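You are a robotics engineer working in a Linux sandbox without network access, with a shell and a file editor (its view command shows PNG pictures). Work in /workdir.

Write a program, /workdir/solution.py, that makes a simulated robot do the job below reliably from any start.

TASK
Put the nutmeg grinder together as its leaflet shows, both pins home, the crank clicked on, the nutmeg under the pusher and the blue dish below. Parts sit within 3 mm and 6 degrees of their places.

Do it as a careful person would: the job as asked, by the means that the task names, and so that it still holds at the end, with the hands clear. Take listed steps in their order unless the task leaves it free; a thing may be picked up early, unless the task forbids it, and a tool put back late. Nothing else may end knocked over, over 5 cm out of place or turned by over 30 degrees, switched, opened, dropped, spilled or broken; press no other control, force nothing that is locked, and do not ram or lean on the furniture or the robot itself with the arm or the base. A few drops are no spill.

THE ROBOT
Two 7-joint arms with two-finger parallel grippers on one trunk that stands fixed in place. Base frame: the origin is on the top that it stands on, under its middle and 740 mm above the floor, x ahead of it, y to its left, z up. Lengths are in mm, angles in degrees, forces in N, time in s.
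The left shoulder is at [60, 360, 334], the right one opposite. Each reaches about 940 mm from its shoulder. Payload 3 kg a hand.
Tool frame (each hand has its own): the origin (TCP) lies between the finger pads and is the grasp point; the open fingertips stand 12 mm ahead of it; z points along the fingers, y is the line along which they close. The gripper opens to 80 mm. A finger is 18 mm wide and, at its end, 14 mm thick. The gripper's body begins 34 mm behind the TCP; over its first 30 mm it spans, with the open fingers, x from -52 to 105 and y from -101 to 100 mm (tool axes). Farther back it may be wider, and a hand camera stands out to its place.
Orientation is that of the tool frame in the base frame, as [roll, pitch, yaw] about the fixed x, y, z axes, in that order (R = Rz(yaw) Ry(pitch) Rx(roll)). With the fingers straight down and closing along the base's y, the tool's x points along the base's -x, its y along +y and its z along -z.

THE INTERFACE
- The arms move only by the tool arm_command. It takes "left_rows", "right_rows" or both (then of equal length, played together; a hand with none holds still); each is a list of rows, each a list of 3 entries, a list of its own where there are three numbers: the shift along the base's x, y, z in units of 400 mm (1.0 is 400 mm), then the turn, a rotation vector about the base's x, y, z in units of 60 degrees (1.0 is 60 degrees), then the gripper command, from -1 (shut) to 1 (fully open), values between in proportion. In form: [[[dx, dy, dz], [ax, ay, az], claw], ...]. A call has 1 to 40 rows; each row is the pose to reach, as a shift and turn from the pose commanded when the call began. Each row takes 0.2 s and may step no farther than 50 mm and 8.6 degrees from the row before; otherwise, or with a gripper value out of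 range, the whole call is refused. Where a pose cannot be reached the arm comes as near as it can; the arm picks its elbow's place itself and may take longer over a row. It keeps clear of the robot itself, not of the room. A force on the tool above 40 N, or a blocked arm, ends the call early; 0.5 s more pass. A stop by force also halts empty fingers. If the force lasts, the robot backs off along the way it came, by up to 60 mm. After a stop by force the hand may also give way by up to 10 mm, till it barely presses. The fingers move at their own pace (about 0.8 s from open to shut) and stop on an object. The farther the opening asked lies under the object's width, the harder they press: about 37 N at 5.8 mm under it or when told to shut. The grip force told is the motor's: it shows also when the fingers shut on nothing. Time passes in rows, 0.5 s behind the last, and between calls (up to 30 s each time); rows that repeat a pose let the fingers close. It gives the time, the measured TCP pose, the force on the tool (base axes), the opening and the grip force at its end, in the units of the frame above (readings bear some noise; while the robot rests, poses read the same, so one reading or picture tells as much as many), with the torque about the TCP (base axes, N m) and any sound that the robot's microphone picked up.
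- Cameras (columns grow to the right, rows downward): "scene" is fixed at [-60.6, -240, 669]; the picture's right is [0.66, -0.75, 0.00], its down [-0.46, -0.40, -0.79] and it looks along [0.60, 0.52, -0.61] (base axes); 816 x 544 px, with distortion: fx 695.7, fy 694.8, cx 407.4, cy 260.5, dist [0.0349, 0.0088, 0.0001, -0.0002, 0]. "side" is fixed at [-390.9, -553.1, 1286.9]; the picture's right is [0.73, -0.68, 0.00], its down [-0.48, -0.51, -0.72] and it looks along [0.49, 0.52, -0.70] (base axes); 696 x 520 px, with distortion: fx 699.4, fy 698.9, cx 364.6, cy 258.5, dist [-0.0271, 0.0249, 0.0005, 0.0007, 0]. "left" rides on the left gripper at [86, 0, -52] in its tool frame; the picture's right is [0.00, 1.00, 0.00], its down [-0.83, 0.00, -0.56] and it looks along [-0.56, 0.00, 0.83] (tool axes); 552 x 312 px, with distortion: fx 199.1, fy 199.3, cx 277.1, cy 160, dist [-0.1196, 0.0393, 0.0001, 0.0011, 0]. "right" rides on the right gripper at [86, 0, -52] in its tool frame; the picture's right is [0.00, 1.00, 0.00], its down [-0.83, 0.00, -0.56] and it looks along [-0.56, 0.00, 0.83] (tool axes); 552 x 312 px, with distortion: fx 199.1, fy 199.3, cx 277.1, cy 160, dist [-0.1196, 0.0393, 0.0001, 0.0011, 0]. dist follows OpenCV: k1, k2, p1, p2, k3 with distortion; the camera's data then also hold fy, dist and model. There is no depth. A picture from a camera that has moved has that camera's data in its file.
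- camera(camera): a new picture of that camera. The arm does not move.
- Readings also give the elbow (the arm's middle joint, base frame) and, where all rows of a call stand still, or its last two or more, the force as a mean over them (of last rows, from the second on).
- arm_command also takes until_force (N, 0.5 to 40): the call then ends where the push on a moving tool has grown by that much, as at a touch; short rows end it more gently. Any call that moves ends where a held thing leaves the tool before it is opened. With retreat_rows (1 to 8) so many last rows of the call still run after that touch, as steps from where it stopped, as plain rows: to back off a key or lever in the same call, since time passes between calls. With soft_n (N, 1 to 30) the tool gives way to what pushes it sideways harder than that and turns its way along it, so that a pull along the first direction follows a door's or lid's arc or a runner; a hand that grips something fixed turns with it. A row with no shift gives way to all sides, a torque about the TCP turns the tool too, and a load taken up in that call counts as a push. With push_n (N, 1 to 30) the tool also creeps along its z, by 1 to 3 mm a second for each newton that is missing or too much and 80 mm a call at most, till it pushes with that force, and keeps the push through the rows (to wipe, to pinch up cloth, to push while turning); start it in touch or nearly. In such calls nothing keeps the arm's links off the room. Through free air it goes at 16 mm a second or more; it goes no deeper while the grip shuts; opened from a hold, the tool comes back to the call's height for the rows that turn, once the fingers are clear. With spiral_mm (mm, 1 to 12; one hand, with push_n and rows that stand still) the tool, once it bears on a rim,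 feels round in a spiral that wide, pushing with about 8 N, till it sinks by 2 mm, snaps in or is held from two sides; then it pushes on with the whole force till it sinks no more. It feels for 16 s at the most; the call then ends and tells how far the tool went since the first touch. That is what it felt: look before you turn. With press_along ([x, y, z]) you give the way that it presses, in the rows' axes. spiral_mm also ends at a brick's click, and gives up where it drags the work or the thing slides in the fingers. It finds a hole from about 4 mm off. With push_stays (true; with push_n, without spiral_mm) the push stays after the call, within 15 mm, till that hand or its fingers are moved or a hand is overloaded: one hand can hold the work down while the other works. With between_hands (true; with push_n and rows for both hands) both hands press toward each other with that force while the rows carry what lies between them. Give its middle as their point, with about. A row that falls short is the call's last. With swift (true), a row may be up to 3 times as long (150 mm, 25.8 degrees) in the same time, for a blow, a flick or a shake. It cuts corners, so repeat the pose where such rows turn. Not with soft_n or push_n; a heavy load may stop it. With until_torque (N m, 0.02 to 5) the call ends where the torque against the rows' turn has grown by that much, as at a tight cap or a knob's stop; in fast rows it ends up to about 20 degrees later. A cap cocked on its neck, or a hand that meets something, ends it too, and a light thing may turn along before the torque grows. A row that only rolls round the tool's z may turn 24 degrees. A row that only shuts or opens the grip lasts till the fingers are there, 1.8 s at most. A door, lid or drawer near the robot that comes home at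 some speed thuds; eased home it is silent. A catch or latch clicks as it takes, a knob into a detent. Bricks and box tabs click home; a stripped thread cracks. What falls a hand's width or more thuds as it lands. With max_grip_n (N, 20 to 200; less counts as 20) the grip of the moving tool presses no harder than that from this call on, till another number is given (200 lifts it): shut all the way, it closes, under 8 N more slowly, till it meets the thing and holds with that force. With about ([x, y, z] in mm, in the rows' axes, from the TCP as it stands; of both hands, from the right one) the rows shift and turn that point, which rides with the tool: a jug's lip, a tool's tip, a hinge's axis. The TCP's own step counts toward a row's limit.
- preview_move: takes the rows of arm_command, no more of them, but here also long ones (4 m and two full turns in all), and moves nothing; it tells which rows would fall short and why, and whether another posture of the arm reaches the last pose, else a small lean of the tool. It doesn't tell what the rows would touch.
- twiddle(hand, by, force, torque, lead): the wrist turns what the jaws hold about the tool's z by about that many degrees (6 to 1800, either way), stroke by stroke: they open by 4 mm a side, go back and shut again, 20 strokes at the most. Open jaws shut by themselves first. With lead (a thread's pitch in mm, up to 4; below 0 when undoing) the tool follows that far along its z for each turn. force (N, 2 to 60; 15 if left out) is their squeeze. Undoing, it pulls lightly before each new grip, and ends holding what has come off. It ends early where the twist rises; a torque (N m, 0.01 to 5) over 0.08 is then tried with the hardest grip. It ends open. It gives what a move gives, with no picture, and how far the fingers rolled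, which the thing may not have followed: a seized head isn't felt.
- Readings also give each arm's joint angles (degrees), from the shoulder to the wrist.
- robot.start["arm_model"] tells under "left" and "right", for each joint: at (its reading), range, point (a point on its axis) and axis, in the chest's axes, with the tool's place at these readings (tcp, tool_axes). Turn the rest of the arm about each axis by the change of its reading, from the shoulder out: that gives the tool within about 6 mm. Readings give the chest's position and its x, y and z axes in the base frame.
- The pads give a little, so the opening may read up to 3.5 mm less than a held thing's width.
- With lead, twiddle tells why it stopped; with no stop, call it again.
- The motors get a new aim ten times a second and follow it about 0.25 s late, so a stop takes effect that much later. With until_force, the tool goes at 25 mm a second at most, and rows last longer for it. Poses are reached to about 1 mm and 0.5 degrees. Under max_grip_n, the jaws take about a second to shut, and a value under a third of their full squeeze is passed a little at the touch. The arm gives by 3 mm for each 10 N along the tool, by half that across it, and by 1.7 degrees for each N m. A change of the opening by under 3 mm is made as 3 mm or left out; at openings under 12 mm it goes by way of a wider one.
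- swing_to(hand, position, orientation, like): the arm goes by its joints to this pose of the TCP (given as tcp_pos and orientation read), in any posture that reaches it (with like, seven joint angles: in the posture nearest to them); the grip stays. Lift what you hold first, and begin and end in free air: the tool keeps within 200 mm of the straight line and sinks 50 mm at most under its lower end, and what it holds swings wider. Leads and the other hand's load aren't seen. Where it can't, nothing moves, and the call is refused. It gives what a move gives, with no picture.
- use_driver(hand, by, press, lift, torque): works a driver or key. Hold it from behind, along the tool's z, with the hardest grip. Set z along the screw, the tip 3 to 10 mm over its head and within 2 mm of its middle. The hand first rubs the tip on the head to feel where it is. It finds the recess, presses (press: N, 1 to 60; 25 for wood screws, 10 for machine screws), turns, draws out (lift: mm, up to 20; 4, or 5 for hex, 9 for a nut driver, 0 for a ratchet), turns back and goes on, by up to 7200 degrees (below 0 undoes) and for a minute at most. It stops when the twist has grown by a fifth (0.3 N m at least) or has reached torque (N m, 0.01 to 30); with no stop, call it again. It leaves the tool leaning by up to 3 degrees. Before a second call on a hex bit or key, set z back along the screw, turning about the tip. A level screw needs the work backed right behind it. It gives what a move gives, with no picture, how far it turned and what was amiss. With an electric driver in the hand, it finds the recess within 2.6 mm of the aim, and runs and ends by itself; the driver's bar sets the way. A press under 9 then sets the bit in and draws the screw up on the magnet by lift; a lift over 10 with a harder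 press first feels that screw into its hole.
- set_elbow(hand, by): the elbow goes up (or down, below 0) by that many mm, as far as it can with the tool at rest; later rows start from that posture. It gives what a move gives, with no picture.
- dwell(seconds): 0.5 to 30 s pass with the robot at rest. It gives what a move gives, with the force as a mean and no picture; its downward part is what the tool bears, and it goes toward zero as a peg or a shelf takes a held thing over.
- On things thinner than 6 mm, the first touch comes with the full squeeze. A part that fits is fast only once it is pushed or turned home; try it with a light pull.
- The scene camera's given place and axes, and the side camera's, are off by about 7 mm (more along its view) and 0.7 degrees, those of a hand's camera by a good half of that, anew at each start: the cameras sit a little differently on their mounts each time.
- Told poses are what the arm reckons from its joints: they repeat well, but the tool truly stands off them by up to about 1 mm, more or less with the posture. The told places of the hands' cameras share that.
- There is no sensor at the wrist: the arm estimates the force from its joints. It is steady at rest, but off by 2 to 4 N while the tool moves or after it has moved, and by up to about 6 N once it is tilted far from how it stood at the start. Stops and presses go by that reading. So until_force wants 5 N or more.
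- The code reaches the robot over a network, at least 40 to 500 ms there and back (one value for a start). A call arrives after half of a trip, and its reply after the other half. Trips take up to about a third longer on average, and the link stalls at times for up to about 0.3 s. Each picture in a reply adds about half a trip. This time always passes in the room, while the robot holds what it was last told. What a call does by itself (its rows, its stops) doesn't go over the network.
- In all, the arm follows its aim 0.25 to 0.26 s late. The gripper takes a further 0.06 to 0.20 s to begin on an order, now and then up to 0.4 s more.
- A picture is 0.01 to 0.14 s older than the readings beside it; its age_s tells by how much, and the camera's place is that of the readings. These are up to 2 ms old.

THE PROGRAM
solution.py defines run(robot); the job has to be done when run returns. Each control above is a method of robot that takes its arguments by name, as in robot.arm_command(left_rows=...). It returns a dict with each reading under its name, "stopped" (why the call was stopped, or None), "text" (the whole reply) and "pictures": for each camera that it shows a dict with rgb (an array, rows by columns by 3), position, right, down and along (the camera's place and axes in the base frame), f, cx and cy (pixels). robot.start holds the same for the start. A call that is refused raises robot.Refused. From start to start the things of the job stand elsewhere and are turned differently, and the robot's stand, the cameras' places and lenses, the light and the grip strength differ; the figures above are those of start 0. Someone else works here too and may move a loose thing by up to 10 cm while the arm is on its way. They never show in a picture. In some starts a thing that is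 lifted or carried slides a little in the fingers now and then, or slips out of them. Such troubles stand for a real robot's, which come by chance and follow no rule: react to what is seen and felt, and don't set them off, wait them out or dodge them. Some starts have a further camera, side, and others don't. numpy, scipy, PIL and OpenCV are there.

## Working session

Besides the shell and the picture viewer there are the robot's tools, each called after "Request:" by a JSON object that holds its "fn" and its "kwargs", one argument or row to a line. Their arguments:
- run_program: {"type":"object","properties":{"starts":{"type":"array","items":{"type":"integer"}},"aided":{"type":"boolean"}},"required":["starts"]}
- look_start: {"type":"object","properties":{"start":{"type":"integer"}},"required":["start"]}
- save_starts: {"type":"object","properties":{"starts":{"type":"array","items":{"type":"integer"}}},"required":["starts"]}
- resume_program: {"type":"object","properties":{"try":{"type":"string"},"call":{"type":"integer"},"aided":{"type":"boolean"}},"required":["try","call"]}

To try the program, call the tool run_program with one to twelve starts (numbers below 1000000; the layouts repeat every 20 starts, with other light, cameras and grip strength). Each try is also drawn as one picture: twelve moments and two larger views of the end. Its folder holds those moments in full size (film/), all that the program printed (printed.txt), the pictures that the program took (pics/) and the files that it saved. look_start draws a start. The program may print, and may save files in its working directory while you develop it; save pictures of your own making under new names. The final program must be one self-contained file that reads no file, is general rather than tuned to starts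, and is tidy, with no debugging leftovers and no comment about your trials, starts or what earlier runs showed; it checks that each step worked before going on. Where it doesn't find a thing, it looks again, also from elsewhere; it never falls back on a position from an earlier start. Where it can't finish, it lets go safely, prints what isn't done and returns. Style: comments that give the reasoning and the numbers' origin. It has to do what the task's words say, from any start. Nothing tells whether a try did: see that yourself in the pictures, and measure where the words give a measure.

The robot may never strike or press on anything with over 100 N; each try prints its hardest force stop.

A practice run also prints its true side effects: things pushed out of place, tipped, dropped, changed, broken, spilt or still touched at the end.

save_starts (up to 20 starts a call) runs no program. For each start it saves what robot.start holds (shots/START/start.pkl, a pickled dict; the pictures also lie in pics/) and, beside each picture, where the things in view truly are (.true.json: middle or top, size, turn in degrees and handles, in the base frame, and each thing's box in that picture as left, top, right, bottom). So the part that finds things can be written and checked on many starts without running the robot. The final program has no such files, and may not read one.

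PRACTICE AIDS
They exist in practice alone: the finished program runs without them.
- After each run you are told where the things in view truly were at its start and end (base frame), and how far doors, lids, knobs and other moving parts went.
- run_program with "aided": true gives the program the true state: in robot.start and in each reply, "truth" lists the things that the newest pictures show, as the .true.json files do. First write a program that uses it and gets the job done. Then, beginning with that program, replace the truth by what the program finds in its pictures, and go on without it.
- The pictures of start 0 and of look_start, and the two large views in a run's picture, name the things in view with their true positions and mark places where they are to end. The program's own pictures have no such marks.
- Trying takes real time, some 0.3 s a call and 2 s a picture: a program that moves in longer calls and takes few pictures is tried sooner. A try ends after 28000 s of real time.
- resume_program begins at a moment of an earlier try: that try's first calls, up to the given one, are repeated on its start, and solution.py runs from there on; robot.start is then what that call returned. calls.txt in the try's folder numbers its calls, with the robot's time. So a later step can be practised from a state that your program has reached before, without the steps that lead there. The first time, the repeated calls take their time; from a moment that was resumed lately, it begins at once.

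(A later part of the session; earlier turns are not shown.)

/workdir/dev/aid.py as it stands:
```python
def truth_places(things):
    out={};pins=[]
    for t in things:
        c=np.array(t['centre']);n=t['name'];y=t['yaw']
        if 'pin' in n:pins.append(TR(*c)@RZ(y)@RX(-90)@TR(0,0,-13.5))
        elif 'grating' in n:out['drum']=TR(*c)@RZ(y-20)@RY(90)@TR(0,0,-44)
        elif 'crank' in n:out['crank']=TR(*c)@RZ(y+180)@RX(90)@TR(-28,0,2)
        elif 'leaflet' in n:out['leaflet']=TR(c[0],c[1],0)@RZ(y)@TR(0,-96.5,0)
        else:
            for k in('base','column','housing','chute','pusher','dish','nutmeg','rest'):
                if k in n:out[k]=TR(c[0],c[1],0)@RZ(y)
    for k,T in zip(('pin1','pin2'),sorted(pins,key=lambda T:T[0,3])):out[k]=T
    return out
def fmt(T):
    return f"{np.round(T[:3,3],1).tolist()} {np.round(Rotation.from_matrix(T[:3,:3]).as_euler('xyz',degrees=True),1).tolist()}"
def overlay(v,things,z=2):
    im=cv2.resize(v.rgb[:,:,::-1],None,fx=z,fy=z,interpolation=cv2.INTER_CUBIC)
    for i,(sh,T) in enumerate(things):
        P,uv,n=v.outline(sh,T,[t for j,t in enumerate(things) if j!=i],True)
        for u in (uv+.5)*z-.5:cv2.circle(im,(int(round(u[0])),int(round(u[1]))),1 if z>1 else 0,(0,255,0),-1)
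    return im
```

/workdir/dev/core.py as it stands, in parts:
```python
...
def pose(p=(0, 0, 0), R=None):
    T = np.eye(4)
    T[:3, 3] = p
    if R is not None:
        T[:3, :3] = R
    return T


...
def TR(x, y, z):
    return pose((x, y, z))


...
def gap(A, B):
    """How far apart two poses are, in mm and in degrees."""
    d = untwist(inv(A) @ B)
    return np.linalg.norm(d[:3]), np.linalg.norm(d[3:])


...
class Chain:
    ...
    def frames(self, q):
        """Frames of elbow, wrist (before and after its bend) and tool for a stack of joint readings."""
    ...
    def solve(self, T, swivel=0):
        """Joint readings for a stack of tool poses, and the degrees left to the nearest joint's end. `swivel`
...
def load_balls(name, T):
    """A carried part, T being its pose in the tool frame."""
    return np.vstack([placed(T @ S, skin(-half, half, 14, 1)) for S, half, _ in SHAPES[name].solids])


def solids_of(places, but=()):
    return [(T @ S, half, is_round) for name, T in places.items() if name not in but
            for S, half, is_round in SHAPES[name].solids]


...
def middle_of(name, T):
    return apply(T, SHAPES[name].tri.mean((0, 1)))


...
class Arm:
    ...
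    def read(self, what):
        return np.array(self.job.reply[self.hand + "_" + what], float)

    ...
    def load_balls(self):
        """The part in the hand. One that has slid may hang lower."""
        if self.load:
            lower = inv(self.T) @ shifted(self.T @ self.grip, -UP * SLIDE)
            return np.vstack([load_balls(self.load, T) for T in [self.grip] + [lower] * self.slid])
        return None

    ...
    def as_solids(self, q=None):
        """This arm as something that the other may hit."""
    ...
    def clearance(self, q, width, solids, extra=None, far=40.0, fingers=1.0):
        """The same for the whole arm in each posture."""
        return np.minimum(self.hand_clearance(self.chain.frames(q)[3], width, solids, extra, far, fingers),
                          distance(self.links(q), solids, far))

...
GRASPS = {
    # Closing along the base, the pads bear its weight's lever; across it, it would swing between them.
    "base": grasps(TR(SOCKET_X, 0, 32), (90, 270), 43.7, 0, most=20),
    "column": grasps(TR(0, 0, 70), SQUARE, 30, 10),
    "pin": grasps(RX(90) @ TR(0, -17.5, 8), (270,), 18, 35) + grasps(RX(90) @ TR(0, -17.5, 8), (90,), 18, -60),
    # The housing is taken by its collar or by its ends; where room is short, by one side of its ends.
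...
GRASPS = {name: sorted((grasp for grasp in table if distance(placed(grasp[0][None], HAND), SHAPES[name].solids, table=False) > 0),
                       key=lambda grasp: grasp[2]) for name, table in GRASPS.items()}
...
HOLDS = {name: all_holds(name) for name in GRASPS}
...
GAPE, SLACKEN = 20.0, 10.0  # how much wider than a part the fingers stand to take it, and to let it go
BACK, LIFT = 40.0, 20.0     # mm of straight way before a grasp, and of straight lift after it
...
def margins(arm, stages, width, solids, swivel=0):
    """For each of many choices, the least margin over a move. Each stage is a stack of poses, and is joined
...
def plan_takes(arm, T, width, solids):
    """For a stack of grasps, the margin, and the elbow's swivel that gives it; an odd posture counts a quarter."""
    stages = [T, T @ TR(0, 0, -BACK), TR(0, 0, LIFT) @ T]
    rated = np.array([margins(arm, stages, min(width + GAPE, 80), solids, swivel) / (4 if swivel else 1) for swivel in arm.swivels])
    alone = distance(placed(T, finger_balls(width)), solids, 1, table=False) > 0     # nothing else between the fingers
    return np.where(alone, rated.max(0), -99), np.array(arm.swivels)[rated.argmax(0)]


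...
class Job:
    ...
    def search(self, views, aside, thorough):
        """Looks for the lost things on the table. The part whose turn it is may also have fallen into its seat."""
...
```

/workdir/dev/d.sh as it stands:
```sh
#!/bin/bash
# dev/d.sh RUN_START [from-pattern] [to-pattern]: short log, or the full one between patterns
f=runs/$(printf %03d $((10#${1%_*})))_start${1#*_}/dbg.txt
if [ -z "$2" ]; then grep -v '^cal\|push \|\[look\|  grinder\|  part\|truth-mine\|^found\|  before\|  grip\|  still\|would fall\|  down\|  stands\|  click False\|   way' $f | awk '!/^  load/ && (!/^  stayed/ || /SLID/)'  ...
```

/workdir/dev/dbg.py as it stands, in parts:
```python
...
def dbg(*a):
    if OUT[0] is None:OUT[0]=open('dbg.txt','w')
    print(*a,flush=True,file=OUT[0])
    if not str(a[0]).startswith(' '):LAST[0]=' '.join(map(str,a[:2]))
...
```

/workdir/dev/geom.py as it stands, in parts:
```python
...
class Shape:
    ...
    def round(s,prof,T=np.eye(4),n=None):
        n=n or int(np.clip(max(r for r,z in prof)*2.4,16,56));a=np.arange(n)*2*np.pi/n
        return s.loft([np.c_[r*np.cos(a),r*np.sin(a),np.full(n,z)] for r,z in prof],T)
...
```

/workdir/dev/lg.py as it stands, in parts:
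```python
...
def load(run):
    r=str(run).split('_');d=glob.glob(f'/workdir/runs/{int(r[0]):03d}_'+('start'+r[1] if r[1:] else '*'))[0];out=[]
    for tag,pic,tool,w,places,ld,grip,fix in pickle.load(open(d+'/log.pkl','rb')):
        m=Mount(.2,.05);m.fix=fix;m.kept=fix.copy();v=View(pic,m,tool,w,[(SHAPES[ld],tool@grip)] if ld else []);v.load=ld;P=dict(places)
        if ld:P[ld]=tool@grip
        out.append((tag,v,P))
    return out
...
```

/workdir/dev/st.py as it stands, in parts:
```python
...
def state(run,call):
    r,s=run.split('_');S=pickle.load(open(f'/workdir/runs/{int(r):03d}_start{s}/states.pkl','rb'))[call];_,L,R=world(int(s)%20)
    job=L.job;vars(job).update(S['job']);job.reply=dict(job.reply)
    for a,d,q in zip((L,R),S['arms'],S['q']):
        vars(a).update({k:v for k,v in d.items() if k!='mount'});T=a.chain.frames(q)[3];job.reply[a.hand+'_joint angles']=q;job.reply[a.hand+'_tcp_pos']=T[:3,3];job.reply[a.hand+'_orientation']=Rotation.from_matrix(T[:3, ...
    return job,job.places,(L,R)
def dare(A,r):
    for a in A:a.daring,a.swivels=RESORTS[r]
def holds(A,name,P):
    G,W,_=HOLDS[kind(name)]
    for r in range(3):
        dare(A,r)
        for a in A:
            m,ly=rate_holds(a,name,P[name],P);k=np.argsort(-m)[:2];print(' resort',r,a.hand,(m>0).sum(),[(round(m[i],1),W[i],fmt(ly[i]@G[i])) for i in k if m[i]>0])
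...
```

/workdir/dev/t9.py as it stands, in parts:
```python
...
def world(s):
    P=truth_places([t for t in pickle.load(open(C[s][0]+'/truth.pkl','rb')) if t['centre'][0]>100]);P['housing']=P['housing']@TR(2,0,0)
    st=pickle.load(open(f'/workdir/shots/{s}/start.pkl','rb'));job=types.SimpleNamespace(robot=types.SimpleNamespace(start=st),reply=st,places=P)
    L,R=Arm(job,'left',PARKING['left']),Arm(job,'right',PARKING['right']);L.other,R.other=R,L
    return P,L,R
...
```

```bash
cd /workdir; cat dev/rp.py; cat dev/build.py
```

```text
# replay pictures of any run (also FINAL ones)
import sys;sys.path.insert(0,'/workdir/dev')
from core import *
exec(open('/workdir/dev/aid.py').read())
import json,glob,os,pickle,time
def rdir(run):return '/workdir/runs/%03d_start%s'%(int(run.split('_')[0]),run.split('_')[1])
def pics(run,hand='left'):
    fs=sorted(glob.glob(rdir(run)+f'/pics/*_{hand}.png'),key=lambda f:int(os.path.basename(f).split('_')[0]))[1:]
    out=[]
    for f in fs:
        p=json.load(open(f[:-3]+'json'));p['rgb']=cv2.imread(f)[:,:,::-1].copy();p['n']=int(os.path.basename(f).split('_')[0]);out.append(p)
    return out
def view(p,m,w=80):
    axes=np.stack([p['right'],p['down'],p['along']],1);C=pose(p['position'],Rotation.from_matrix(axes).as_matrix())
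    return View(p,m,C@inv(CAMERA),w)
def sheet(ims,n=3,f='/workdir/pics/a.png'):
    while len(ims)%n and len(ims)>n:ims.append(ims[0]*0)
    cv2.imwrite(f,np.vstack([np.hstack(ims[k:k+n]) for k in range(0,len(ims),n)]))
import sys,glob,os,re
os.chdir('/workdir')
s=''.join(open(p).read() for p in sorted(glob.glob('src/*.py')))
clean=re.sub(r"(?m)^ *dbg\w*\(.*\n","",s)
open('dev/core.py','w').write(clean)
if os.environ.get('FINAL'):open('solution.py','w').write(clean)
else:open('solution.py','w').write(s+''.join('\n\n'+open(e).read() for e in ['dev/aid.py','dev/dbg.py']+sys.argv[1:]))
```

```bash
cd /workdir; dev/d.sh 59_122 | tail -12 | cut -c1-700; sed -n '/DROP crank/,$p' runs/059_start122/dbg.txt | grep "no way\|take \|TROUBLE\|way \|DROP" | cut -c1-200 | head -40
```

```text
refound crank [291.8, 206.8, 14.0] [90.0, 0.0, -81.6]
take crank right 2.3 0 | stayed 0.25 110 SLID
TROUBLE crank the crank has slid in the fingers 551
take crank right 2.3 0 |  no way left 58.3 [27.  -4.6] [ -5. -22.  -0. 112.   4.  50.  83.] [  4.  30.  -0. 116.   3.  97.   2.] [ -9. -22.   3. 112.   6.  51.  82.]
TROUBLE crank the left arm finds no clear way 609
take crank right 2.3 0 |  no way left 31.3 [26.5 -5.2] [ -5. -22.  -0. 112.   4.  51.  83.] [   4.   30.   -0.  116.    3.   97. -178.] [-11. -22.   5. 112.   8.  51.  81.]
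TROUBLE crank the left arm finds no clear way 667
take crank right 2.3 0 |  no way right 23.7 [19.  -5.4] [ 63.  32.   0. 124. -30.  19.  84.] [  73.   58.    0.   59.   13.   68. -112.] [ 50.  34.  12. 122. -44.  23.  93.]
TROUBLE crank the right arm finds no clear way 712
take crank right 2.3 0 |  no way right 24.7 [18.6 -5.6] [ 63.  32.   0. 124. -31.  19. -96.] [72. 57.  0. 60. 13. 67. 68.] [ 59.  33.   4. 124. -36.  20. -93.]
TROUBLE crank the right arm finds no clear way 761
cpu 68
DROP crank 10 21 [279. 209. 199.]
TROUBLE crank the crank slipped out of the fingers 495
take crank right 2.3 0 [310.2, 153.4, 17.4] [180.0, 12.0, -171.6] -> [286.6, 381.8, 127.8] [179.7, 12.1, -0.2]
TROUBLE crank the crank has slid in the fingers 551
take crank right 2.3 0 [309.8, 154.6, 17.4] [180.0, 12.0, -171.9] -> [286.7, 381.7, 127.8] [179.7, 12.1, -0.2]
   no way left 58.3 [27.  -4.6] [ -5. -22.  -0. 112.   4.  50.  83.] [  4.  30.  -0. 116.   3.  97.   2.] [ -9. -22.   3. 112.   6.  51.  82.]
TROUBLE crank the left arm finds no clear way 609
take crank right 2.3 0 [309.5, 154.1, 17.4] [180.0, 12.0, -172.0] -> [287.1, 381.7, 128.6] [-179.8, 12.3, -0.2]
   no way left 31.3 [26.5 -5.2] [ -5. -22.  -0. 112.   4.  51.  83.] [   4.   30.   -0.  116.    3.   97. -178.] [-11. -22.   5. 112.   8.  51.  81.]
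TROUBLE crank the left arm finds no clear way 667
   way right 8 85
   way right 8 85
take crank right 2.3 0 [308.2, 153.4, 17.4] [180.0, 12.0, -172.0] -> [287.1, 381.8, 128.7] [-179.6, 12.3, -0.2]
   no way right 23.7 [19.  -5.4] [ 63.  32.   0. 124. -30.  19.  84.] [  73.   58.    0.   59.   13.   68. -112.] [ 50.  34.  12. 122. -44.  23.  93.]
TROUBLE crank the right arm finds no clear way 712
take crank right 2.3 0 [307.3, 152.5, 17.4] [-180.0, -12.0, 9.0] -> [287.0, 381.5, 128.7] [179.6, -12.3, 179.9]
   no way right 24.7 [18.6 -5.6] [ 63.  32.   0. 124. -31.  19. -96.] [72. 57.  0. 60. 13. 67. 68.] [ 59.  33.   4. 124. -36.  20. -93.]
TROUBLE crank the right arm finds no clear way 761
```

```bash
cd /workdir; dev/d.sh 59_116 | tail -16 | cut -c1-600; echo ======; dev/d.sh 59_119 | sed -n '/take housing/,$p' | head -14 | cut -c1-500; grep -n "DROP\|take housing" runs/059_start119/dbg.txt | cut -c1-200
```

```text
take crank right 5.0 0 | peck 0 False -0.0 |  # 773 heard: snap | click 9.4 | seen crank 0.43 [0.7 0.2 6.4] 1401.0 | plumb 6.4 ('left', np.float64(8.0), '[403.0, 336.7, 124.7] [179.5, 35.4, -0.6]') | rim 49.4 [ 2.6 -0.4  1.8] | seen crank 0.0 [-0.  0.  0.] 1441.2 | seen crank 0.46 [1.3 0.5 0.5] 1452.7 | plumb -0.1 False
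done crank [1.3 0.5 0.5] 1452.7
take chute left 8.0 0
DROP chute 0 24 [625. 443.  41.]
TROUBLE chute the chute slipped out of the fingers 825
locate chute [(0.45, [625.0, 443.0, 21.0]), (0.33, [626.0, 444.0, 18.0]), (0.16, [606.0, 419.0, 21.0])] | close [625. 443.  21.] 3 (0.65, [625.0, 442.0, 21.0]) | TRUE chute [626.0, 443.0, 21.0] yaw -45.0 tilt 0 [0.0, 42.0]
refound chute [625.3, 442.3, -0.0] [0.0, -0.0, 45.2]
take chute left 8.0 0 | peck 0 True 1.1 | seen chute 0.71 [0.8 0.3 0.4] 1581.1
done chute [0.8 0.3 0.4] 1581.1
take nutmeg right 8.0 48 | peck 0 False -0.0 | seen nutmeg 0.0 [0. 0. 0.] 1642.0 | seen nutmeg 0.46 [2.2 2.1 0.3] 1668.0
done nutmeg [2.2 2.1 0.3] 1668.0
take pusher left 5.0 11 | peck 0 False -0.3 | seen pusher 0.43 [1.2 0.5 1.4] 1729.9
done pusher [1.2 0.5 1.4] 1729.9
take dish left 2.1 0 | peck 0 True -0.7 | seen dish 0.49 [-0.1  0.6  0.3] 1782.6
done dish [-0.1  0.6  0.3] 1782.6 | review pin1 0.48 [3.1 0.8 1.8] | review pin2 0.46 [-0.3  0.4  2.7] | review drum 0.63 [0.6 0.6 1.1] | review crank 0.59 [-0.1  1.3  2.4] | review chute 0.61 [0.6 0.2 0.6] | review pusher 0.5 [-0.2  1.   2.1] | review dish 0.52 [-0.6  0.3  1.1] | seen pin1 0.47 [3.2 0.7 1.9] 1810.3 | seen pin1 0.0 [3.2 0.7 1.9] 1859.6 | seen pin1 0.49 [3.2 0.2 2.2] 1871.3 | seen pin1 0.0 [3.2 0.2 2.2] 1906.4 | seen pin1 0.51 [2.7 0.3 2.1] 1919.7 | seen pin1 0.0 [2.7 0.3 2.1] 1957.7 | seen pin1 0.53 [2.8 1.  2. ] 1969.5 | seen pin1 0.0 [2.8 1.  2. ] 2004.8 | seen pin1 0.53 [3.
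cpu 149
======
take housing left 5.9 0
take column left 8.0 0 | peck 0 True 0.0 | seen column 0.45 [-0.3  0.2  0.2] 265.6
done column [-0.3  0.2  0.2] 265.6
take pin1 left 3.5 0
DROP pin1 9 13 [416. 315. 109.]
TROUBLE pin1 the pin1 slipped out of the fingers 152
locate pin1 [(0.53, [418.0, 316.0, 9.0]), (0.37, [454.0, 278.0, 9.0]), (0.36, [419.0, 283.0, 46.0]), (0.33, [384.0, 277.0, 9.0])] | close [418. 316.   9.] 3 (0.54, [418.0, 316.0, 9.0]) | TRUE pin1 [418.0, 305.0, 9.0] yaw 2.0 tilt 90 [0.0, 18.0] | TRUE pin1 [417.0, 200.0, 19.0] yaw 2.0 tilt 90 [10.0, 28.0]
refound pin1 [418.7, 291.8, 9.0] [-90.0, 0.0, 2.0]
take pin1 left 2.0 0
take pin1 left 0.6 0 | peck 0 True 0.4 | seen pin1 0.76 [0.2 0.1 0.3] 411.0 | pushed left 0.5 6.2 from 2.2 | seen pin1 0.63 [-0.1  0.2  1. ] 432.8
done pin1 [-0.1  0.2  1. ] 432.8
take housing left 8.0 0 | stayed 0.2 260 SLID
TROUBLE housing the housing has slid in the fingers 276
take housing left 8.0 0 |  stop: arm_command stopped in row 4 (left hand): the held thing left the tool; the commanded pose is now the measured one
34:take housing left 5.9 0 [191.1, 450.2, 86.0] [180.0, -50.0, -166.8] -> [611.0, 210.0, 86.0] [180.0, -50.0, 90.0]
102:DROP pin1 9 13 [416. 315. 109.]
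208:take housing left 8.0 0 [610.8, 209.5, 79.0] [180.0, -10.0, 0.2] -> [410.8, 393.9, 151.4] [179.9, -10.0, -90.2]
242:take housing left 8.0 0 [606.9, 212.8, 86.0] [180.0, -10.0, -89.2] -> [412.5, 395.2, 158.4] [180.0, -10.1, -180.0]
```

```bash
cd /workdir/dev; export OMP_NUM_THREADS=1 OPENBLAS_NUM_THREADS=1; cat res.py; cat e.py | head -30; python3 - <<'EOF'
from st import *
for call in (609,712):
    job,P,(L,R)=state('59_122',call);print(call,L.load,R.load,R.slid,fmt(R.T),fmt(L.T),L.daring,{n:middle_of(n,T)[:2].round().tolist() for n,T in P.items()})
    a=L if call==609 else R
    T=a.barred[-1] if a.barred else None
    job2,P2,(L2,R2)=state('59_122',call+1);T=(L2 if call==609 else R2).barred[-1];print('target',fmt(T))
    q=a.chain.solve(T)[0]
    for n in P:
        if n!=a.load:print('  ',n,a.clearance(q,a.width,solids_of({n:P[n]}),a.load_balls()).round(1),end='')
    print('\n other',a.clearance(q,30,a.other.as_solids(),a.load_balls()),'other planned',a.clearance(q,30,a.other.as_solids(a.other.chain.solve(a.other.T)[0][0])),'none',a.clearance(q,30,[],None),a.clearance(q,30,[],a.load_balls()),a.other.read('joint angles').round(),a.other.chain.solve(a.other.T)[0][0].round())
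EOF
```

```text
# python3 dev/res.py RUN_START CALL  -> dev/state.py with resumed(robot)
import sys,pickle,glob,os,numpy as np
r,s=sys.argv[1].split('_');n=int(sys.argv[2]);d=f'/workdir/runs/{int(r):03d}_start{s}'
st=pickle.load(open(f'/workdir/shots/{int(s)%20}/start.pkl','rb'))
if os.path.exists(d+'/states.pkl'):
    S=pickle.load(open(d+'/states.pkl','rb'));x=S.get(n+1,S[n])
    for a,b in zip(x['arms'],S[n]['arms']):a['opening']=b['opening']
    x['job']['calls']=n
else:
    L=[l for l in pickle.load(open(d+'/log.pkl','rb')) if int(l[0].split()[0])<=n];tag,pic,tool,w,places,ld,grip,fix=L[-1]
    W=np.diag(1/np.array([.2,.2,.3,.06,.06,.06])**2);fx=sorted({tuple(l[7]) for l in L[12:]},key=lambda f:f!=tuple(fix));hand=sys.argv[3]
    arms=[dict(mount=dict(fix=np.array(f),kept=np.array(f),weight=W)) for f in fx];arms[0].update(load=ld,grip=grip,taken=grip,held_width=w,opening=0.)
    x=dict(job=dict(places=places,calls=n),arms=arms if hand=='left' else arms[::-1])
x['model']=st['arm_model']
open('/workdir/dev/state.py','w').write(f"""STATE=pickle.loads(bytes.fromhex('{pickle.dumps(x).hex()}'))
def resumed(robot):
    robot.start.setdefault('arm_model',STATE['model']);robot.start.setdefault('chest position',[0,0,334])
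    j=Job(robot);vars(j).update(STATE['job'])
    for a,b in zip(j.arms,STATE['arms']):
        b=dict(b);vars(a.mount).update(b.pop('mount'));vars(a).update(b)
    return j
""")
def run(robot):
    j=resumed(robot)
    for a in j.arms:a.swivel=0;a.swivels=(0,)
    j.straighten_crank()
    dbg_end(j)
609 None crank False [258.0, 380.7, 127.6] [-179.8, 12.1, -0.3] [600.1, 399.2, 639.2] [-140.1, 0.3, -90.3] 1.8 {'base': [376.0, 325.0], 'dish': [618.0, 364.0], 'chute': [638.0, 116.0], 'leaflet': [451.0, 540.0], 'crank': [269.0, 358.0], 'housing': [349.0, 325.0], 'pin1': [349.0, 327.0], 'pin2': [349.0, 327.0], 'drum': [360.0, 325.0], 'column': [349.0, 326.0], 'pusher': [689.0, 405.0], 'nutmeg': [170.0, 133.0], 'rest': [477.0, 174.0]}
target [430.2, 325.1, 121.8] [179.5, -62.3, -179.7]
   base [40.]   dish [40.]   chute [40.]   leaflet [40.]   crank [40.]   housing [40.]   pin1 [40.]   pin2 [40.]   drum [27.3]   column [40.]   pusher [40.]   nutmeg [40.]   rest [40.]
 other [-7.41596985] other planned [-16.59386826] none [40.] [40.] [  63.   58.   17.   60.   -3.   67. -106.] [  72.   57.    0.   59.   13.   67. -112.]
712 None crank False [307.2, 153.9, 37.2] [179.8, 11.8, -171.8] [600.3, 400.6, 638.9] [-139.9, 0.2, -90.1] 0.0 {'base': [376.0, 326.0], 'dish': [618.0, 364.0], 'chute': [637.0, 116.0], 'leaflet': [451.0, 540.0], 'crank': [297.0, 175.0], 'housing': [348.0, 326.0], 'pin1': [349.0, 328.0], 'pin2': [349.0, 327.0], 'drum': [359.0, 326.0], 'column': [348.0, 327.0], 'pusher': [689.0, 405.0], 'nutmeg': [170.0, 133.0], 'rest': [477.0, 174.0]}
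target [257.3, 382.0, 128.6] [-179.9, 12.1, -0.5]
   base [40.]   dish [40.]   chute [40.]   leaflet [40.]   housing [5.1]   pin1 [40.]   pin2 [40.]   drum [10.2]   column [40.]   pusher [40.]   nutmeg [40.]   rest [40.]
 other [-5.51089478] other planned [9.83743286] none [40.] [40.] [-23. -23.  14. 112.  14.  51.  77.] [ -5. -22.  -0. 112.   4.  50.  83.]
```

```bash
cd /workdir/dev; export OMP_NUM_THREADS=1 OPENBLAS_NUM_THREADS=1; grep -n "DROP crank\|TROUBLE crank\|refound crank\|nudge" ../runs/059_start115/dbg.txt | head -6; python3 - <<'EOF'
from st import *
job,P,A=state('59_115',570);L,R=A;name='crank';print(fmt(P['crank']),middle_of('crank',P['crank']).round(),fmt(P['base']))
G,W,_=HOLDS['crank'];T=P['crank'];tool=T@G
ok=(np.abs(tool[...,2,1])<0.4)&(tool[...,2,2]<-0.2)&(tool[...,2,3]>12);tool=tool[ok];W=W[ok];print(len(tool))
dare(A,2)
for a in A:
    sol=solids_of(P,but=[name]);oth=a.other.as_solids(a.other.parked)
    for sw in (0,15,-15,60):
        q,room=a.chain.solve(tool,sw);k=room>0
        if not k.any():print(a.hand,sw,'no reach');continue
        c1=a.clearance(q[k],48,sol);c2=a.clearance(q[k],48,oth);c0=a.clearance(q[k],48,[])
        m=np.minimum(c1,c2);i=np.argsort(-m)[:3];print(a.hand,sw,k.sum(),[(fmt(tool[k][j]),room[k][j].round(),c0[j].round(),c1[j].round(),c2[j].round()) for j in i])
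EOF
```

```text
455:DROP crank 11 13 [283. 346. 133.]
456:TROUBLE crank the crank slipped out of the fingers 460
475:refound crank [249.0, 342.6, 14.0] [-90.0, -0.0, 63.5]
476:nudge crank None
477:TROUBLE crank the hands have no room for it 491
490:nudge crank None
[249.3, 342.5, 14.0] [-90.0, -0.0, 63.3] [267. 370.  14.] [405.0, 349.5, 0.0] [0.0, 0.0, -0.8]
239
left 0 137 [('[239.7, 348.1, 17.9] [180.0, -10.0, -116.7]', np.float64(2.0), np.float64(-9.0), np.float64(-9.0), np.float64(-9.0)), ('[239.7, 348.1, 17.9] [-180.0, 10.0, 63.3]', np.float64(2.0), np.float64(-9.0), np.float64(-9.0), np.float64(-9.0)), ('[240.1, 348.7, 21.9] [-180.0, 10.0, 63.3]', np.float64(1.0), np.float64(-5.0), np.float64(-9.0), np.float64(-5.0))]
left 15 207 [('[284.2, 387.1, 21.5] [180.0, 20.0, 153.3]', np.float64(3.0), np.float64(6.0), np.float64(6.0), np.float64(6.0)), ('[235.0, 349.7, 22.0] [-180.0, 0.0, -26.7]', np.float64(1.0), np.float64(9.0), np.float64(6.0), np.float64(9.0)), ('[285.4, 386.5, 21.9] [180.0, 10.0, 153.3]', np.float64(6.0), np.float64(7.0), np.float64(5.0), np.float64(7.0))]
left -15 180 [('[235.0, 349.7, 22.0] [-180.0, 0.0, -26.7]', np.float64(1.0), np.float64(9.0), np.float64(6.0), np.float64(9.0)), ('[285.4, 386.5, 21.9] [180.0, 10.0, 153.3]', np.float64(11.0), np.float64(8.0), np.float64(5.0), np.float64(8.0)), ('[235.0, 349.7, 18.0] [-180.0, 0.0, -26.7]', np.float64(2.0), np.float64(5.0), np.float64(4.0), np.float64(5.0))]
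left 60 145 [('[286.7, 385.9, 14.0] [180.0, 10.0, 153.3]', np.float64(0.0), np.float64(-0.0), np.float64(-0.0), np.float64(-0.0)), ('[282.9, 387.7, 17.5] [180.0, 6.0, 153.3]', np.float64(0.0), np.float64(4.0), np.float64(-3.0), np.float64(4.0)), ('[282.5, 388.0, 17.5] [180.0, -0.0, 153.3]', np.float64(2.0), np.float64(4.0), np.float64(-15.0), np.float64(4.0))]
right 0 129 [('[282.9, 387.7, 17.5] [180.0, 6.0, 153.3]', np.float64(14.0), np.float64(4.0), np.float64(-3.0), np.float64(-12.0)), ('[282.5, 388.0, 17.5] [180.0, -0.0, 153.3]', np.float64(18.0), np.float64(4.0), np.float64(-15.0), np.float64(-1.0)), ('[286.7, 385.9, 14.0] [180.0, 10.0, 153.3]', np.float64(12.0), np.float64(-0.0), np.float64(-0.0), np.float64(-15.0))]
right 15 149 [('[235.0, 349.7, 14.0] [-180.0, 0.0, -26.7]', np.float64(39.0), np.float64(-0.0), np.float64(-0.0), np.float64(-0.0)), ('[286.7, 385.9, 14.0] [180.0, 10.0, 153.3]', np.float64(7.0), np.float64(-0.0), np.float64(-0.0), np.float64(-0.0)), ('[235.0, 349.7, 18.0] [-180.0, 0.0, -26.7]', np.float64(40.0), np.float64(-0.0), np.float64(-0.0), np.float64(-1.0))]
right -15 161 [('[286.7, 385.9, 22.0] [180.0, -0.0, 153.3]', np.float64(18.0), np.float64(9.0), np.float64(-16.0), np.float64(-16.0)), ('[282.7, 383.4, 20.9] [-180.0, -30.0, 63.3]', np.float64(22.0), np.float64(5.0), np.float64(-17.0), np.float64(-7.0)), ('[282.7, 383.4, 20.9] [180.0, 30.0, -116.7]', np.float64(38.0), np.float64(-6.0), np.float64(-17.0), np.float64(-7.0))]
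right 60 137 [('[235.0, 349.7, 22.0] [-180.0, 0.0, -26.7]', np.float64(20.0), np.float64(-0.0), np.float64(-0.0), np.float64(-0.0)), ('[235.0, 349.7, 18.0] [-180.0, 0.0, -26.7]', np.float64(20.0), np.float64(-0.0), np.float64(-0.0), np.float64(-0.0)), ('[235.0, 349.7, 14.0] [-180.0, 0.0, -26.7]', np.float64(20.0), np.float64(-0.0), np.float64(-0.0), np.float64(-0.0))]
```

View /workdir/runs/059_start119/film.png

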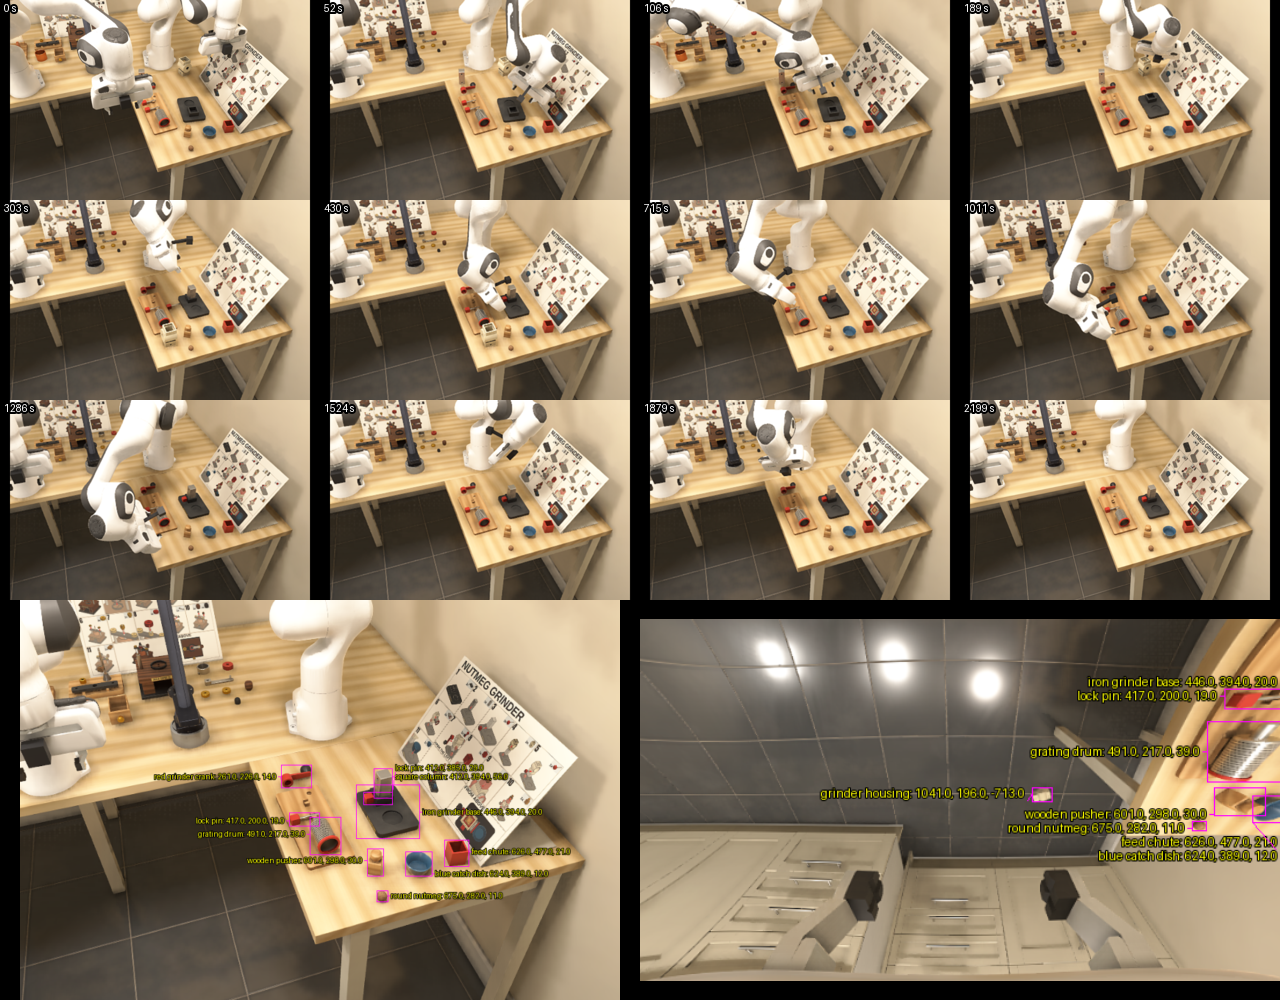

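```bash
cd /workdir/dev; export OMP_NUM_THREADS=1 OPENBLAS_NUM_THREADS=1; sed -n '242,262p' ../runs/059_start119/dbg.txt | cut -c1-170; python3 - <<'EOF'
from st import *
import re,os
_,L,R=world(0)
for d in sorted(glob.glob('/workdir/runs/0[45]*')):
    if not os.path.exists(d+'/states.pkl'):continue
    t=open(d+'/dbg.txt').read();S=None
    for m in re.finditer(r'(DROP [^\n]*\n)?([^\n]*\n)TROUBLE \S+( \S+)? the (\w+) slipped out of the fingers (\d+)',t):
        if m[1] or 'DROP' in m[2]:continue
        S=S or pickle.load(open(d+'/states.pkl','rb'));c=int(m[5]);k=int(S[c]['arms'][1]['load']==m[4]);a=(L,R)[k]
        g=S[c]['arms'][k];took=t[:m.start()].rindex('take ');after=t[m.end():];f=re.search(r'refound '+m[4]+r' (\[.*?\]) (\[.*?\])',after)
        print(d[14:],m[4],a.hand,re.search(r'row \d+',m[2]) and re.search(r'row \d+',m[2])[0],'from',g['source'][:3,3].round(),'prev',a.chain.frames(S[c-1]['q'][k])[3][:3,3].round(),'at',middle_of(m[4],a.chain.frames(S[c]['q'][k])[3]@g['grip']).round(),'slid' if 'SLID' in t[took:m.start()] else '',f and f[1],f and f[2])
EOF
```

```text
take housing left 8.0 0 [606.9, 212.8, 86.0] [180.0, -10.0, -89.2] -> [412.5, 395.2, 158.4] [180.0, -10.1, -180.0]
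  [look 63 call 313 t 524]
  before [-0.5 -0.6  0.  -0.  -0.   0.1] 0.6 292
  grip 44.9 [ 0.6 -0.7  1. ] [ -5.1  26.8  18.4 125.6   2.9  26.3  99.9]
  [look 64 call 321 t 533]
  load housing [ 0.2 -0.1 -0.6  0.1  0.  -0. ] 0.58 285 44.9
     truth-mine [ 0.4 -0.1 -0.1] truth in tool [-4.5 -0.2 38.8]
  [look 65 call 324 t 536]
  stayed 0.94 245 
  load housing [ 0.2 -0.2 -0.4  0.2  0.1  0. ] 0.56 285 44.9
     truth-mine [ 0.2 -0.1 -0.3] truth in tool [-4.4 -0.2 39.2]
   stop: arm_command stopped in row 4 (left hand): the held thing left the tool; the commanded pose is now the measured one
TROUBLE housing the housing slipped out of the fingers 325
   # 326 heard: thud
  [look 66 call 328 t 541]
  [look 67 call 333 t 548]
  [look 68 call 336 t 552]
  [look 69 call 338 t 554]
  [look 70 call 340 t 557]
  [look 71 call 343 t 563]
  still chute 0.56 639
040_start7 chute left row 4 from [405. 263.   0.] prev [404. 263.  51.] at [479. 303.  73.]  [450.5, 281.8, -0.0] [0.4, -0.6, 73.7]
041_start2 crank right row 4 from [265. 125.  14.] prev [254. 181.  37.] at [268. 163. 116.]  [294.3, 144.7, 16.7] [-88.0, -4.9, 113.3]
041_start7 housing left row 15 from [221. 304.   0.] prev [221. 304. 107.] at [390. 379. 167.]  [318.9, 349.1, 28.9] [123.2, -89.7, -32.1]
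046_start7 crank right row 11 from [247. 133.  14.] prev [233. 188.  38.] at [281. 302.  77.]  [244.6, 229.2, 13.3] [90.4, -0.2, 81.7]
046_start7 crank left None from [246. 228.  13.] prev [241. 285.  17.] at [247. 260.  36.]  [248.7, 226.6, 13.6] [92.2, 0.7, 81.6]
051_start5 dish left row 4 from [626. 313.   0.] prev [630. 312.  30.] at [626. 313.  33.]  [627.4, 313.2, -0.1] [-0.7, -1.4, 0.0]
058_start2 crank right row 4 from [266. 125.  14.] prev [256. 180.  37.] at [260. 178.  90.]  [302.7, 118.4, 14.0] [-90.0, -0.0, 102.3]
058_start6 housing right row 10 from [232. 377.   0.] prev [233. 377. 106.] at [289. 367. 106.]  [251.6, 386.3, 21.7] [83.0, 0.0, -135.0]
058_start7 chute left row 4 from [555. 412.  -0.] prev [555. 411.  52.] at [558. 413. 113.]  [563.5, 398.4, -0.0] [0.0, -0.0, 47.5]
059_start119 housing left row 4 from [606. 212.   0.] prev [606. 212. 106.] at [598. 223. 131.]  None None
```

```bash
cd /workdir/dev; export OMP_NUM_THREADS=1 OPENBLAS_NUM_THREADS=1; python3 - <<'EOF'
from st import *
job,P,A=state('59_115',570);L,R=A;name='crank'
holds(A,name,P)
G,W,_=HOLDS['crank'];T=P['crank'];tool=T@G
ok=(np.abs(tool[...,2,1])<0.4)&(tool[...,2,2]<-0.2)&(tool[...,2,3]>12);tool=tool[ok];W=W[ok]
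dare(A,2);a=L;sol=solids_of(P,but=[name])+a.other.as_solids(a.other.parked)
for sw in (10,-10,15,-15,20,-20,25,-25,30,-30,40,-40,60,-60):
    o=[]
    for S in (tool,tool@TR(0,0,-40),TR(0,0,20)@tool):
        q,room=a.chain.solve(S,sw);o+=[room,a.clearance(q,50,sol,fingers=4)]
    o=np.array(o);i=np.argsort(-o.min(0))[:2];print(sw,[(fmt(tool[j]),o[:,j].round().tolist()) for j in i])
EOF
```

```text
 resort 0 left 0 []
 resort 0 right 0 []
 resort 1 left 0 []
 resort 1 right 0 []
 resort 2 left 3 [(np.float64(0.5), np.float64(27.6), '[286.1, 386.2, 17.9] [180.0, 10.0, 153.3]'), (np.float64(0.1), np.float64(27.6), '[286.7, 385.9, 14.0] [180.0, 10.0, 153.3]')]
 resort 2 right 3 [(np.float64(0.4), np.float64(28.0), '[235.0, 349.7, 22.0] [-180.0, 0.0, -26.7]'), (np.float64(0.4), np.float64(28.0), '[235.0, 349.7, 18.0] [-180.0, 0.0, -26.7]')]
10 [('[286.1, 386.2, 17.9] [180.0, 10.0, 153.3]', [8.0, 2.0, 1.0, 9.0, 5.0, 6.0]), ('[283.5, 387.5, 17.4] [180.0, 12.0, 153.3]', [7.0, 9.0, 0.0, 16.0, 4.0, 11.0])]
-10 [('[284.2, 387.1, 21.5] [180.0, 20.0, 153.3]', [4.0, 10.0, 5.0, 10.0, 7.0, 18.0]), ('[285.4, 386.5, 21.9] [180.0, 10.0, 153.3]', [4.0, 5.0, 6.0, 10.0, 11.0, 6.0])]
15 [('[286.1, 386.2, 17.9] [180.0, 10.0, 153.3]', [7.0, 2.0, -0.0, 9.0, 4.0, 6.0]), ('[283.5, 387.5, 17.4] [180.0, 12.0, 153.3]', [6.0, 9.0, -1.0, 16.0, 3.0, 11.0])]
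-15 [('[283.5, 387.5, 17.4] [180.0, 12.0, 153.3]', [9.0, 9.0, 5.0, 16.0, 10.0, 11.0]), ('[285.4, 386.5, 21.9] [180.0, 10.0, 153.3]', [11.0, 5.0, 3.0, 10.0, 8.0, 6.0])]
20 [('[286.1, 386.2, 17.9] [180.0, 10.0, 153.3]', [5.0, 2.0, -1.0, 9.0, 3.0, 6.0]), ('[286.7, 385.9, 14.0] [180.0, 10.0, 153.3]', [6.0, -2.0, -1.0, 9.0, 3.0, 7.0])]
-20 [('[283.5, 387.5, 17.4] [180.0, 12.0, 153.3]', [10.0, 9.0, 3.0, 16.0, 7.0, 11.0]), ('[286.1, 386.2, 17.9] [180.0, 10.0, 153.3]', [10.0, 2.0, 2.0, 9.0, 6.0, 6.0])]
25 [('[286.7, 385.9, 14.0] [180.0, 10.0, 153.3]', [5.0, -2.0, -1.0, 9.0, 2.0, 7.0]), ('[286.1, 386.2, 17.9] [180.0, 10.0, 153.3]', [4.0, 2.0, -2.0, 9.0, 2.0, 6.0])]
-25 [('[284.1, 387.1, 17.3] [180.0, 18.0, 153.3]', [6.0, 5.0, 4.0, 14.0, 8.0, 15.0]), ('[283.5, 387.5, 17.4] [180.0, 12.0, 153.3]', [8.0, 6.0, 1.0, 16.0, 5.0, 11.0])]
30 [('[286.7, 385.9, 14.0] [180.0, 10.0, 153.3]', [4.0, -2.0, -2.0, 9.0, 1.0, 7.0]), ('[286.1, 386.2, 17.9] [180.0, 10.0, 153.3]', [4.0, 2.0, -3.0, 9.0, 1.0, 6.0])]
-30 [('[282.9, 387.7, 17.5] [180.0, 6.0, 153.3]', [5.0, -3.0, -2.0, 6.0, 2.0, 2.0]), ('[285.4, 386.5, 21.9] [180.0, 10.0, 153.3]', [6.0, -4.0, -2.0, 10.0, 3.0, 6.0])]
40 [('[282.9, 387.7, 17.5] [180.0, 6.0, 153.3]', [3.0, -3.0, -3.0, 6.0, -0.0, 2.0]), ('[286.7, 385.9, 14.0] [180.0, 10.0, 153.3]', [3.0, -1.0, -3.0, 9.0, 0.0, 7.0])]
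-40 [('[239.4, 347.5, 22.0] [180.0, 0.0, -116.7]', [-6.0, -8.0, -5.0, -3.0, -6.0, -4.0]), ('[239.4, 347.5, 18.0] [180.0, 0.0, -116.7]', [-6.0, -12.0, -5.0, -3.0, -6.0, -3.0])]
60 [('[282.9, 387.7, 17.5] [180.0, 6.0, 153.3]', [0.0, -3.0, -5.0, 6.0, -2.0, 2.0]), ('[286.7, 385.9, 14.0] [180.0, 10.0, 153.3]', [0.0, -2.0, -5.0, 9.0, -2.0, 7.0])]
-60 [('[233.7, 350.3, 21.9] [-180.0, -10.0, -26.7]', [-7.0, -14.0, -14.0, -21.0, -10.0, -14.0]), ('[239.4, 347.5, 14.0] [180.0, 0.0, -116.7]', [-21.0, -14.0, -9.0, -21.0, -21.0, -3.0])]
```

```bash
cd /workdir/dev; export OMP_NUM_THREADS=1 OPENBLAS_NUM_THREADS=1; sed -n '470,520p' ../runs/059_start115/dbg.txt | grep -v "look\|still" | cut -c1-200; python3 - <<'EOF'
from st import *
job,P,A=state('59_115',570);L,R=A;name='crank';print([len(a.barred) for a in A])
dare(A,2);G,W,C=HOLDS['crank'];T=P['crank'];tool=T@G
j=np.argmin([sum(gap(S,pose((283.5,387.5,17.4),Rotation.from_euler('xyz',[180,12,153.3],degrees=True).as_matrix()))) for S in tool]);S=tool[j:j+1];print(fmt(S[0]),W[j],j,len(GRASPS['crank']))
sol=solids_of(P,but=[name])+L.other.as_solids(L.other.parked)
print(plan_takes(L,S,W[j],sol))
for sw in L.swivels:
    st=[S,S@TR(0,0,-BACK),TR(0,0,LIFT)@S];print(sw,margins(L,st,W[j]+GAPE,sol,sw),[L.chain.solve(x,sw)[0][0].round() for x in st])
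EOF
```

```text
  close [266. 370.  14.] 3 (0.49, [266.0, 370.0, 14.0])
  TRUE crank [263.0, 367.0, 14.0] yaw -117.0 tilt 90 [0.0, 28.0]
refound crank [249.0, 342.6, 14.0] [-90.0, -0.0, 63.5]
nudge crank None
TROUBLE crank the hands have no room for it 491
nudge crank None
TROUBLE crank the hands have no room for it 510
nudge crank None
TROUBLE crank the hands have no room for it 529
nudge crank None
TROUBLE crank the hands have no room for it 548
[0, 0]
[283.5, 387.5, 17.4] [180.0, 12.0, 153.3] 27.6 31 56
(array([-0.36476699]), array([60]))
0 [-22.8490038] [array([  -0.,   15.,   -0.,  163.,  148.,   10., -174.]), array([   5.,    3.,   -0.,  170.,  131.,    6., -153.]), array([   3.,    9.,   -0.,  166.,  141.,    8., -164.])]
10 [-99.] [array([  42.,   17.,  -33.,  167.,  135.,   18., -151.]), array([ -89.,  -10.,  101.,  174.,  121.,   14., -134.]), array([  59.,   13.,  -48.,  170.,  128.,   16., -142.])]
-10 [-8.67949079] [array([-32.,  26.,  14., 182.,  -4., -36., -43.]), array([ -75.,   13.,   47.,  163., -162.,   -1.,  107.]), array([-41.,  18.,  23., 185.,  -3., -30., -43.])]
15 [-99.] [array([  56.,   20.,  -44.,  168.,  132.,   22., -143.]), array([ -83.,  -14.,   97.,  175.,  118.,   19., -128.]), array([  73.,   16.,  -59.,  171.,  125.,   20., -136.])]
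-15 [-99.] [array([ -68.,   24.,   36.,  161., -155.,    8.,   94.]), array([  84.,  -17., -125.,  169., -136.,    4.,   66.]), array([ -79.,   20.,   44.,  164., -146.,    6.,   82.])]
20 [-99.] [array([  67.,   23.,  -51.,  169.,  130.,   26., -137.]), array([ -79.,  -19.,   96.,  176.,  117.,   23., -124.]), array([  81.,   21.,  -65.,  172.,  124.,   24., -130.])]
-20 [-99.] [array([ -81.,   27.,   42.,  164., -144.,   11.,   75.]), array([  72.,  -21., -119.,  171., -127.,    9.,   51.]), array([  89.,  -24., -130.,  167., -136.,   10.,   65.])]
60 [-1.45906795] [array([ -77.,  -56.,  118.,  175.,  129.,   57., -107.]), array([ -65.,  -54.,  104.,  181.,  119.,   56., -101.]), array([ -71.,  -55.,  111.,  178.,  124.,   56., -104.])]
```

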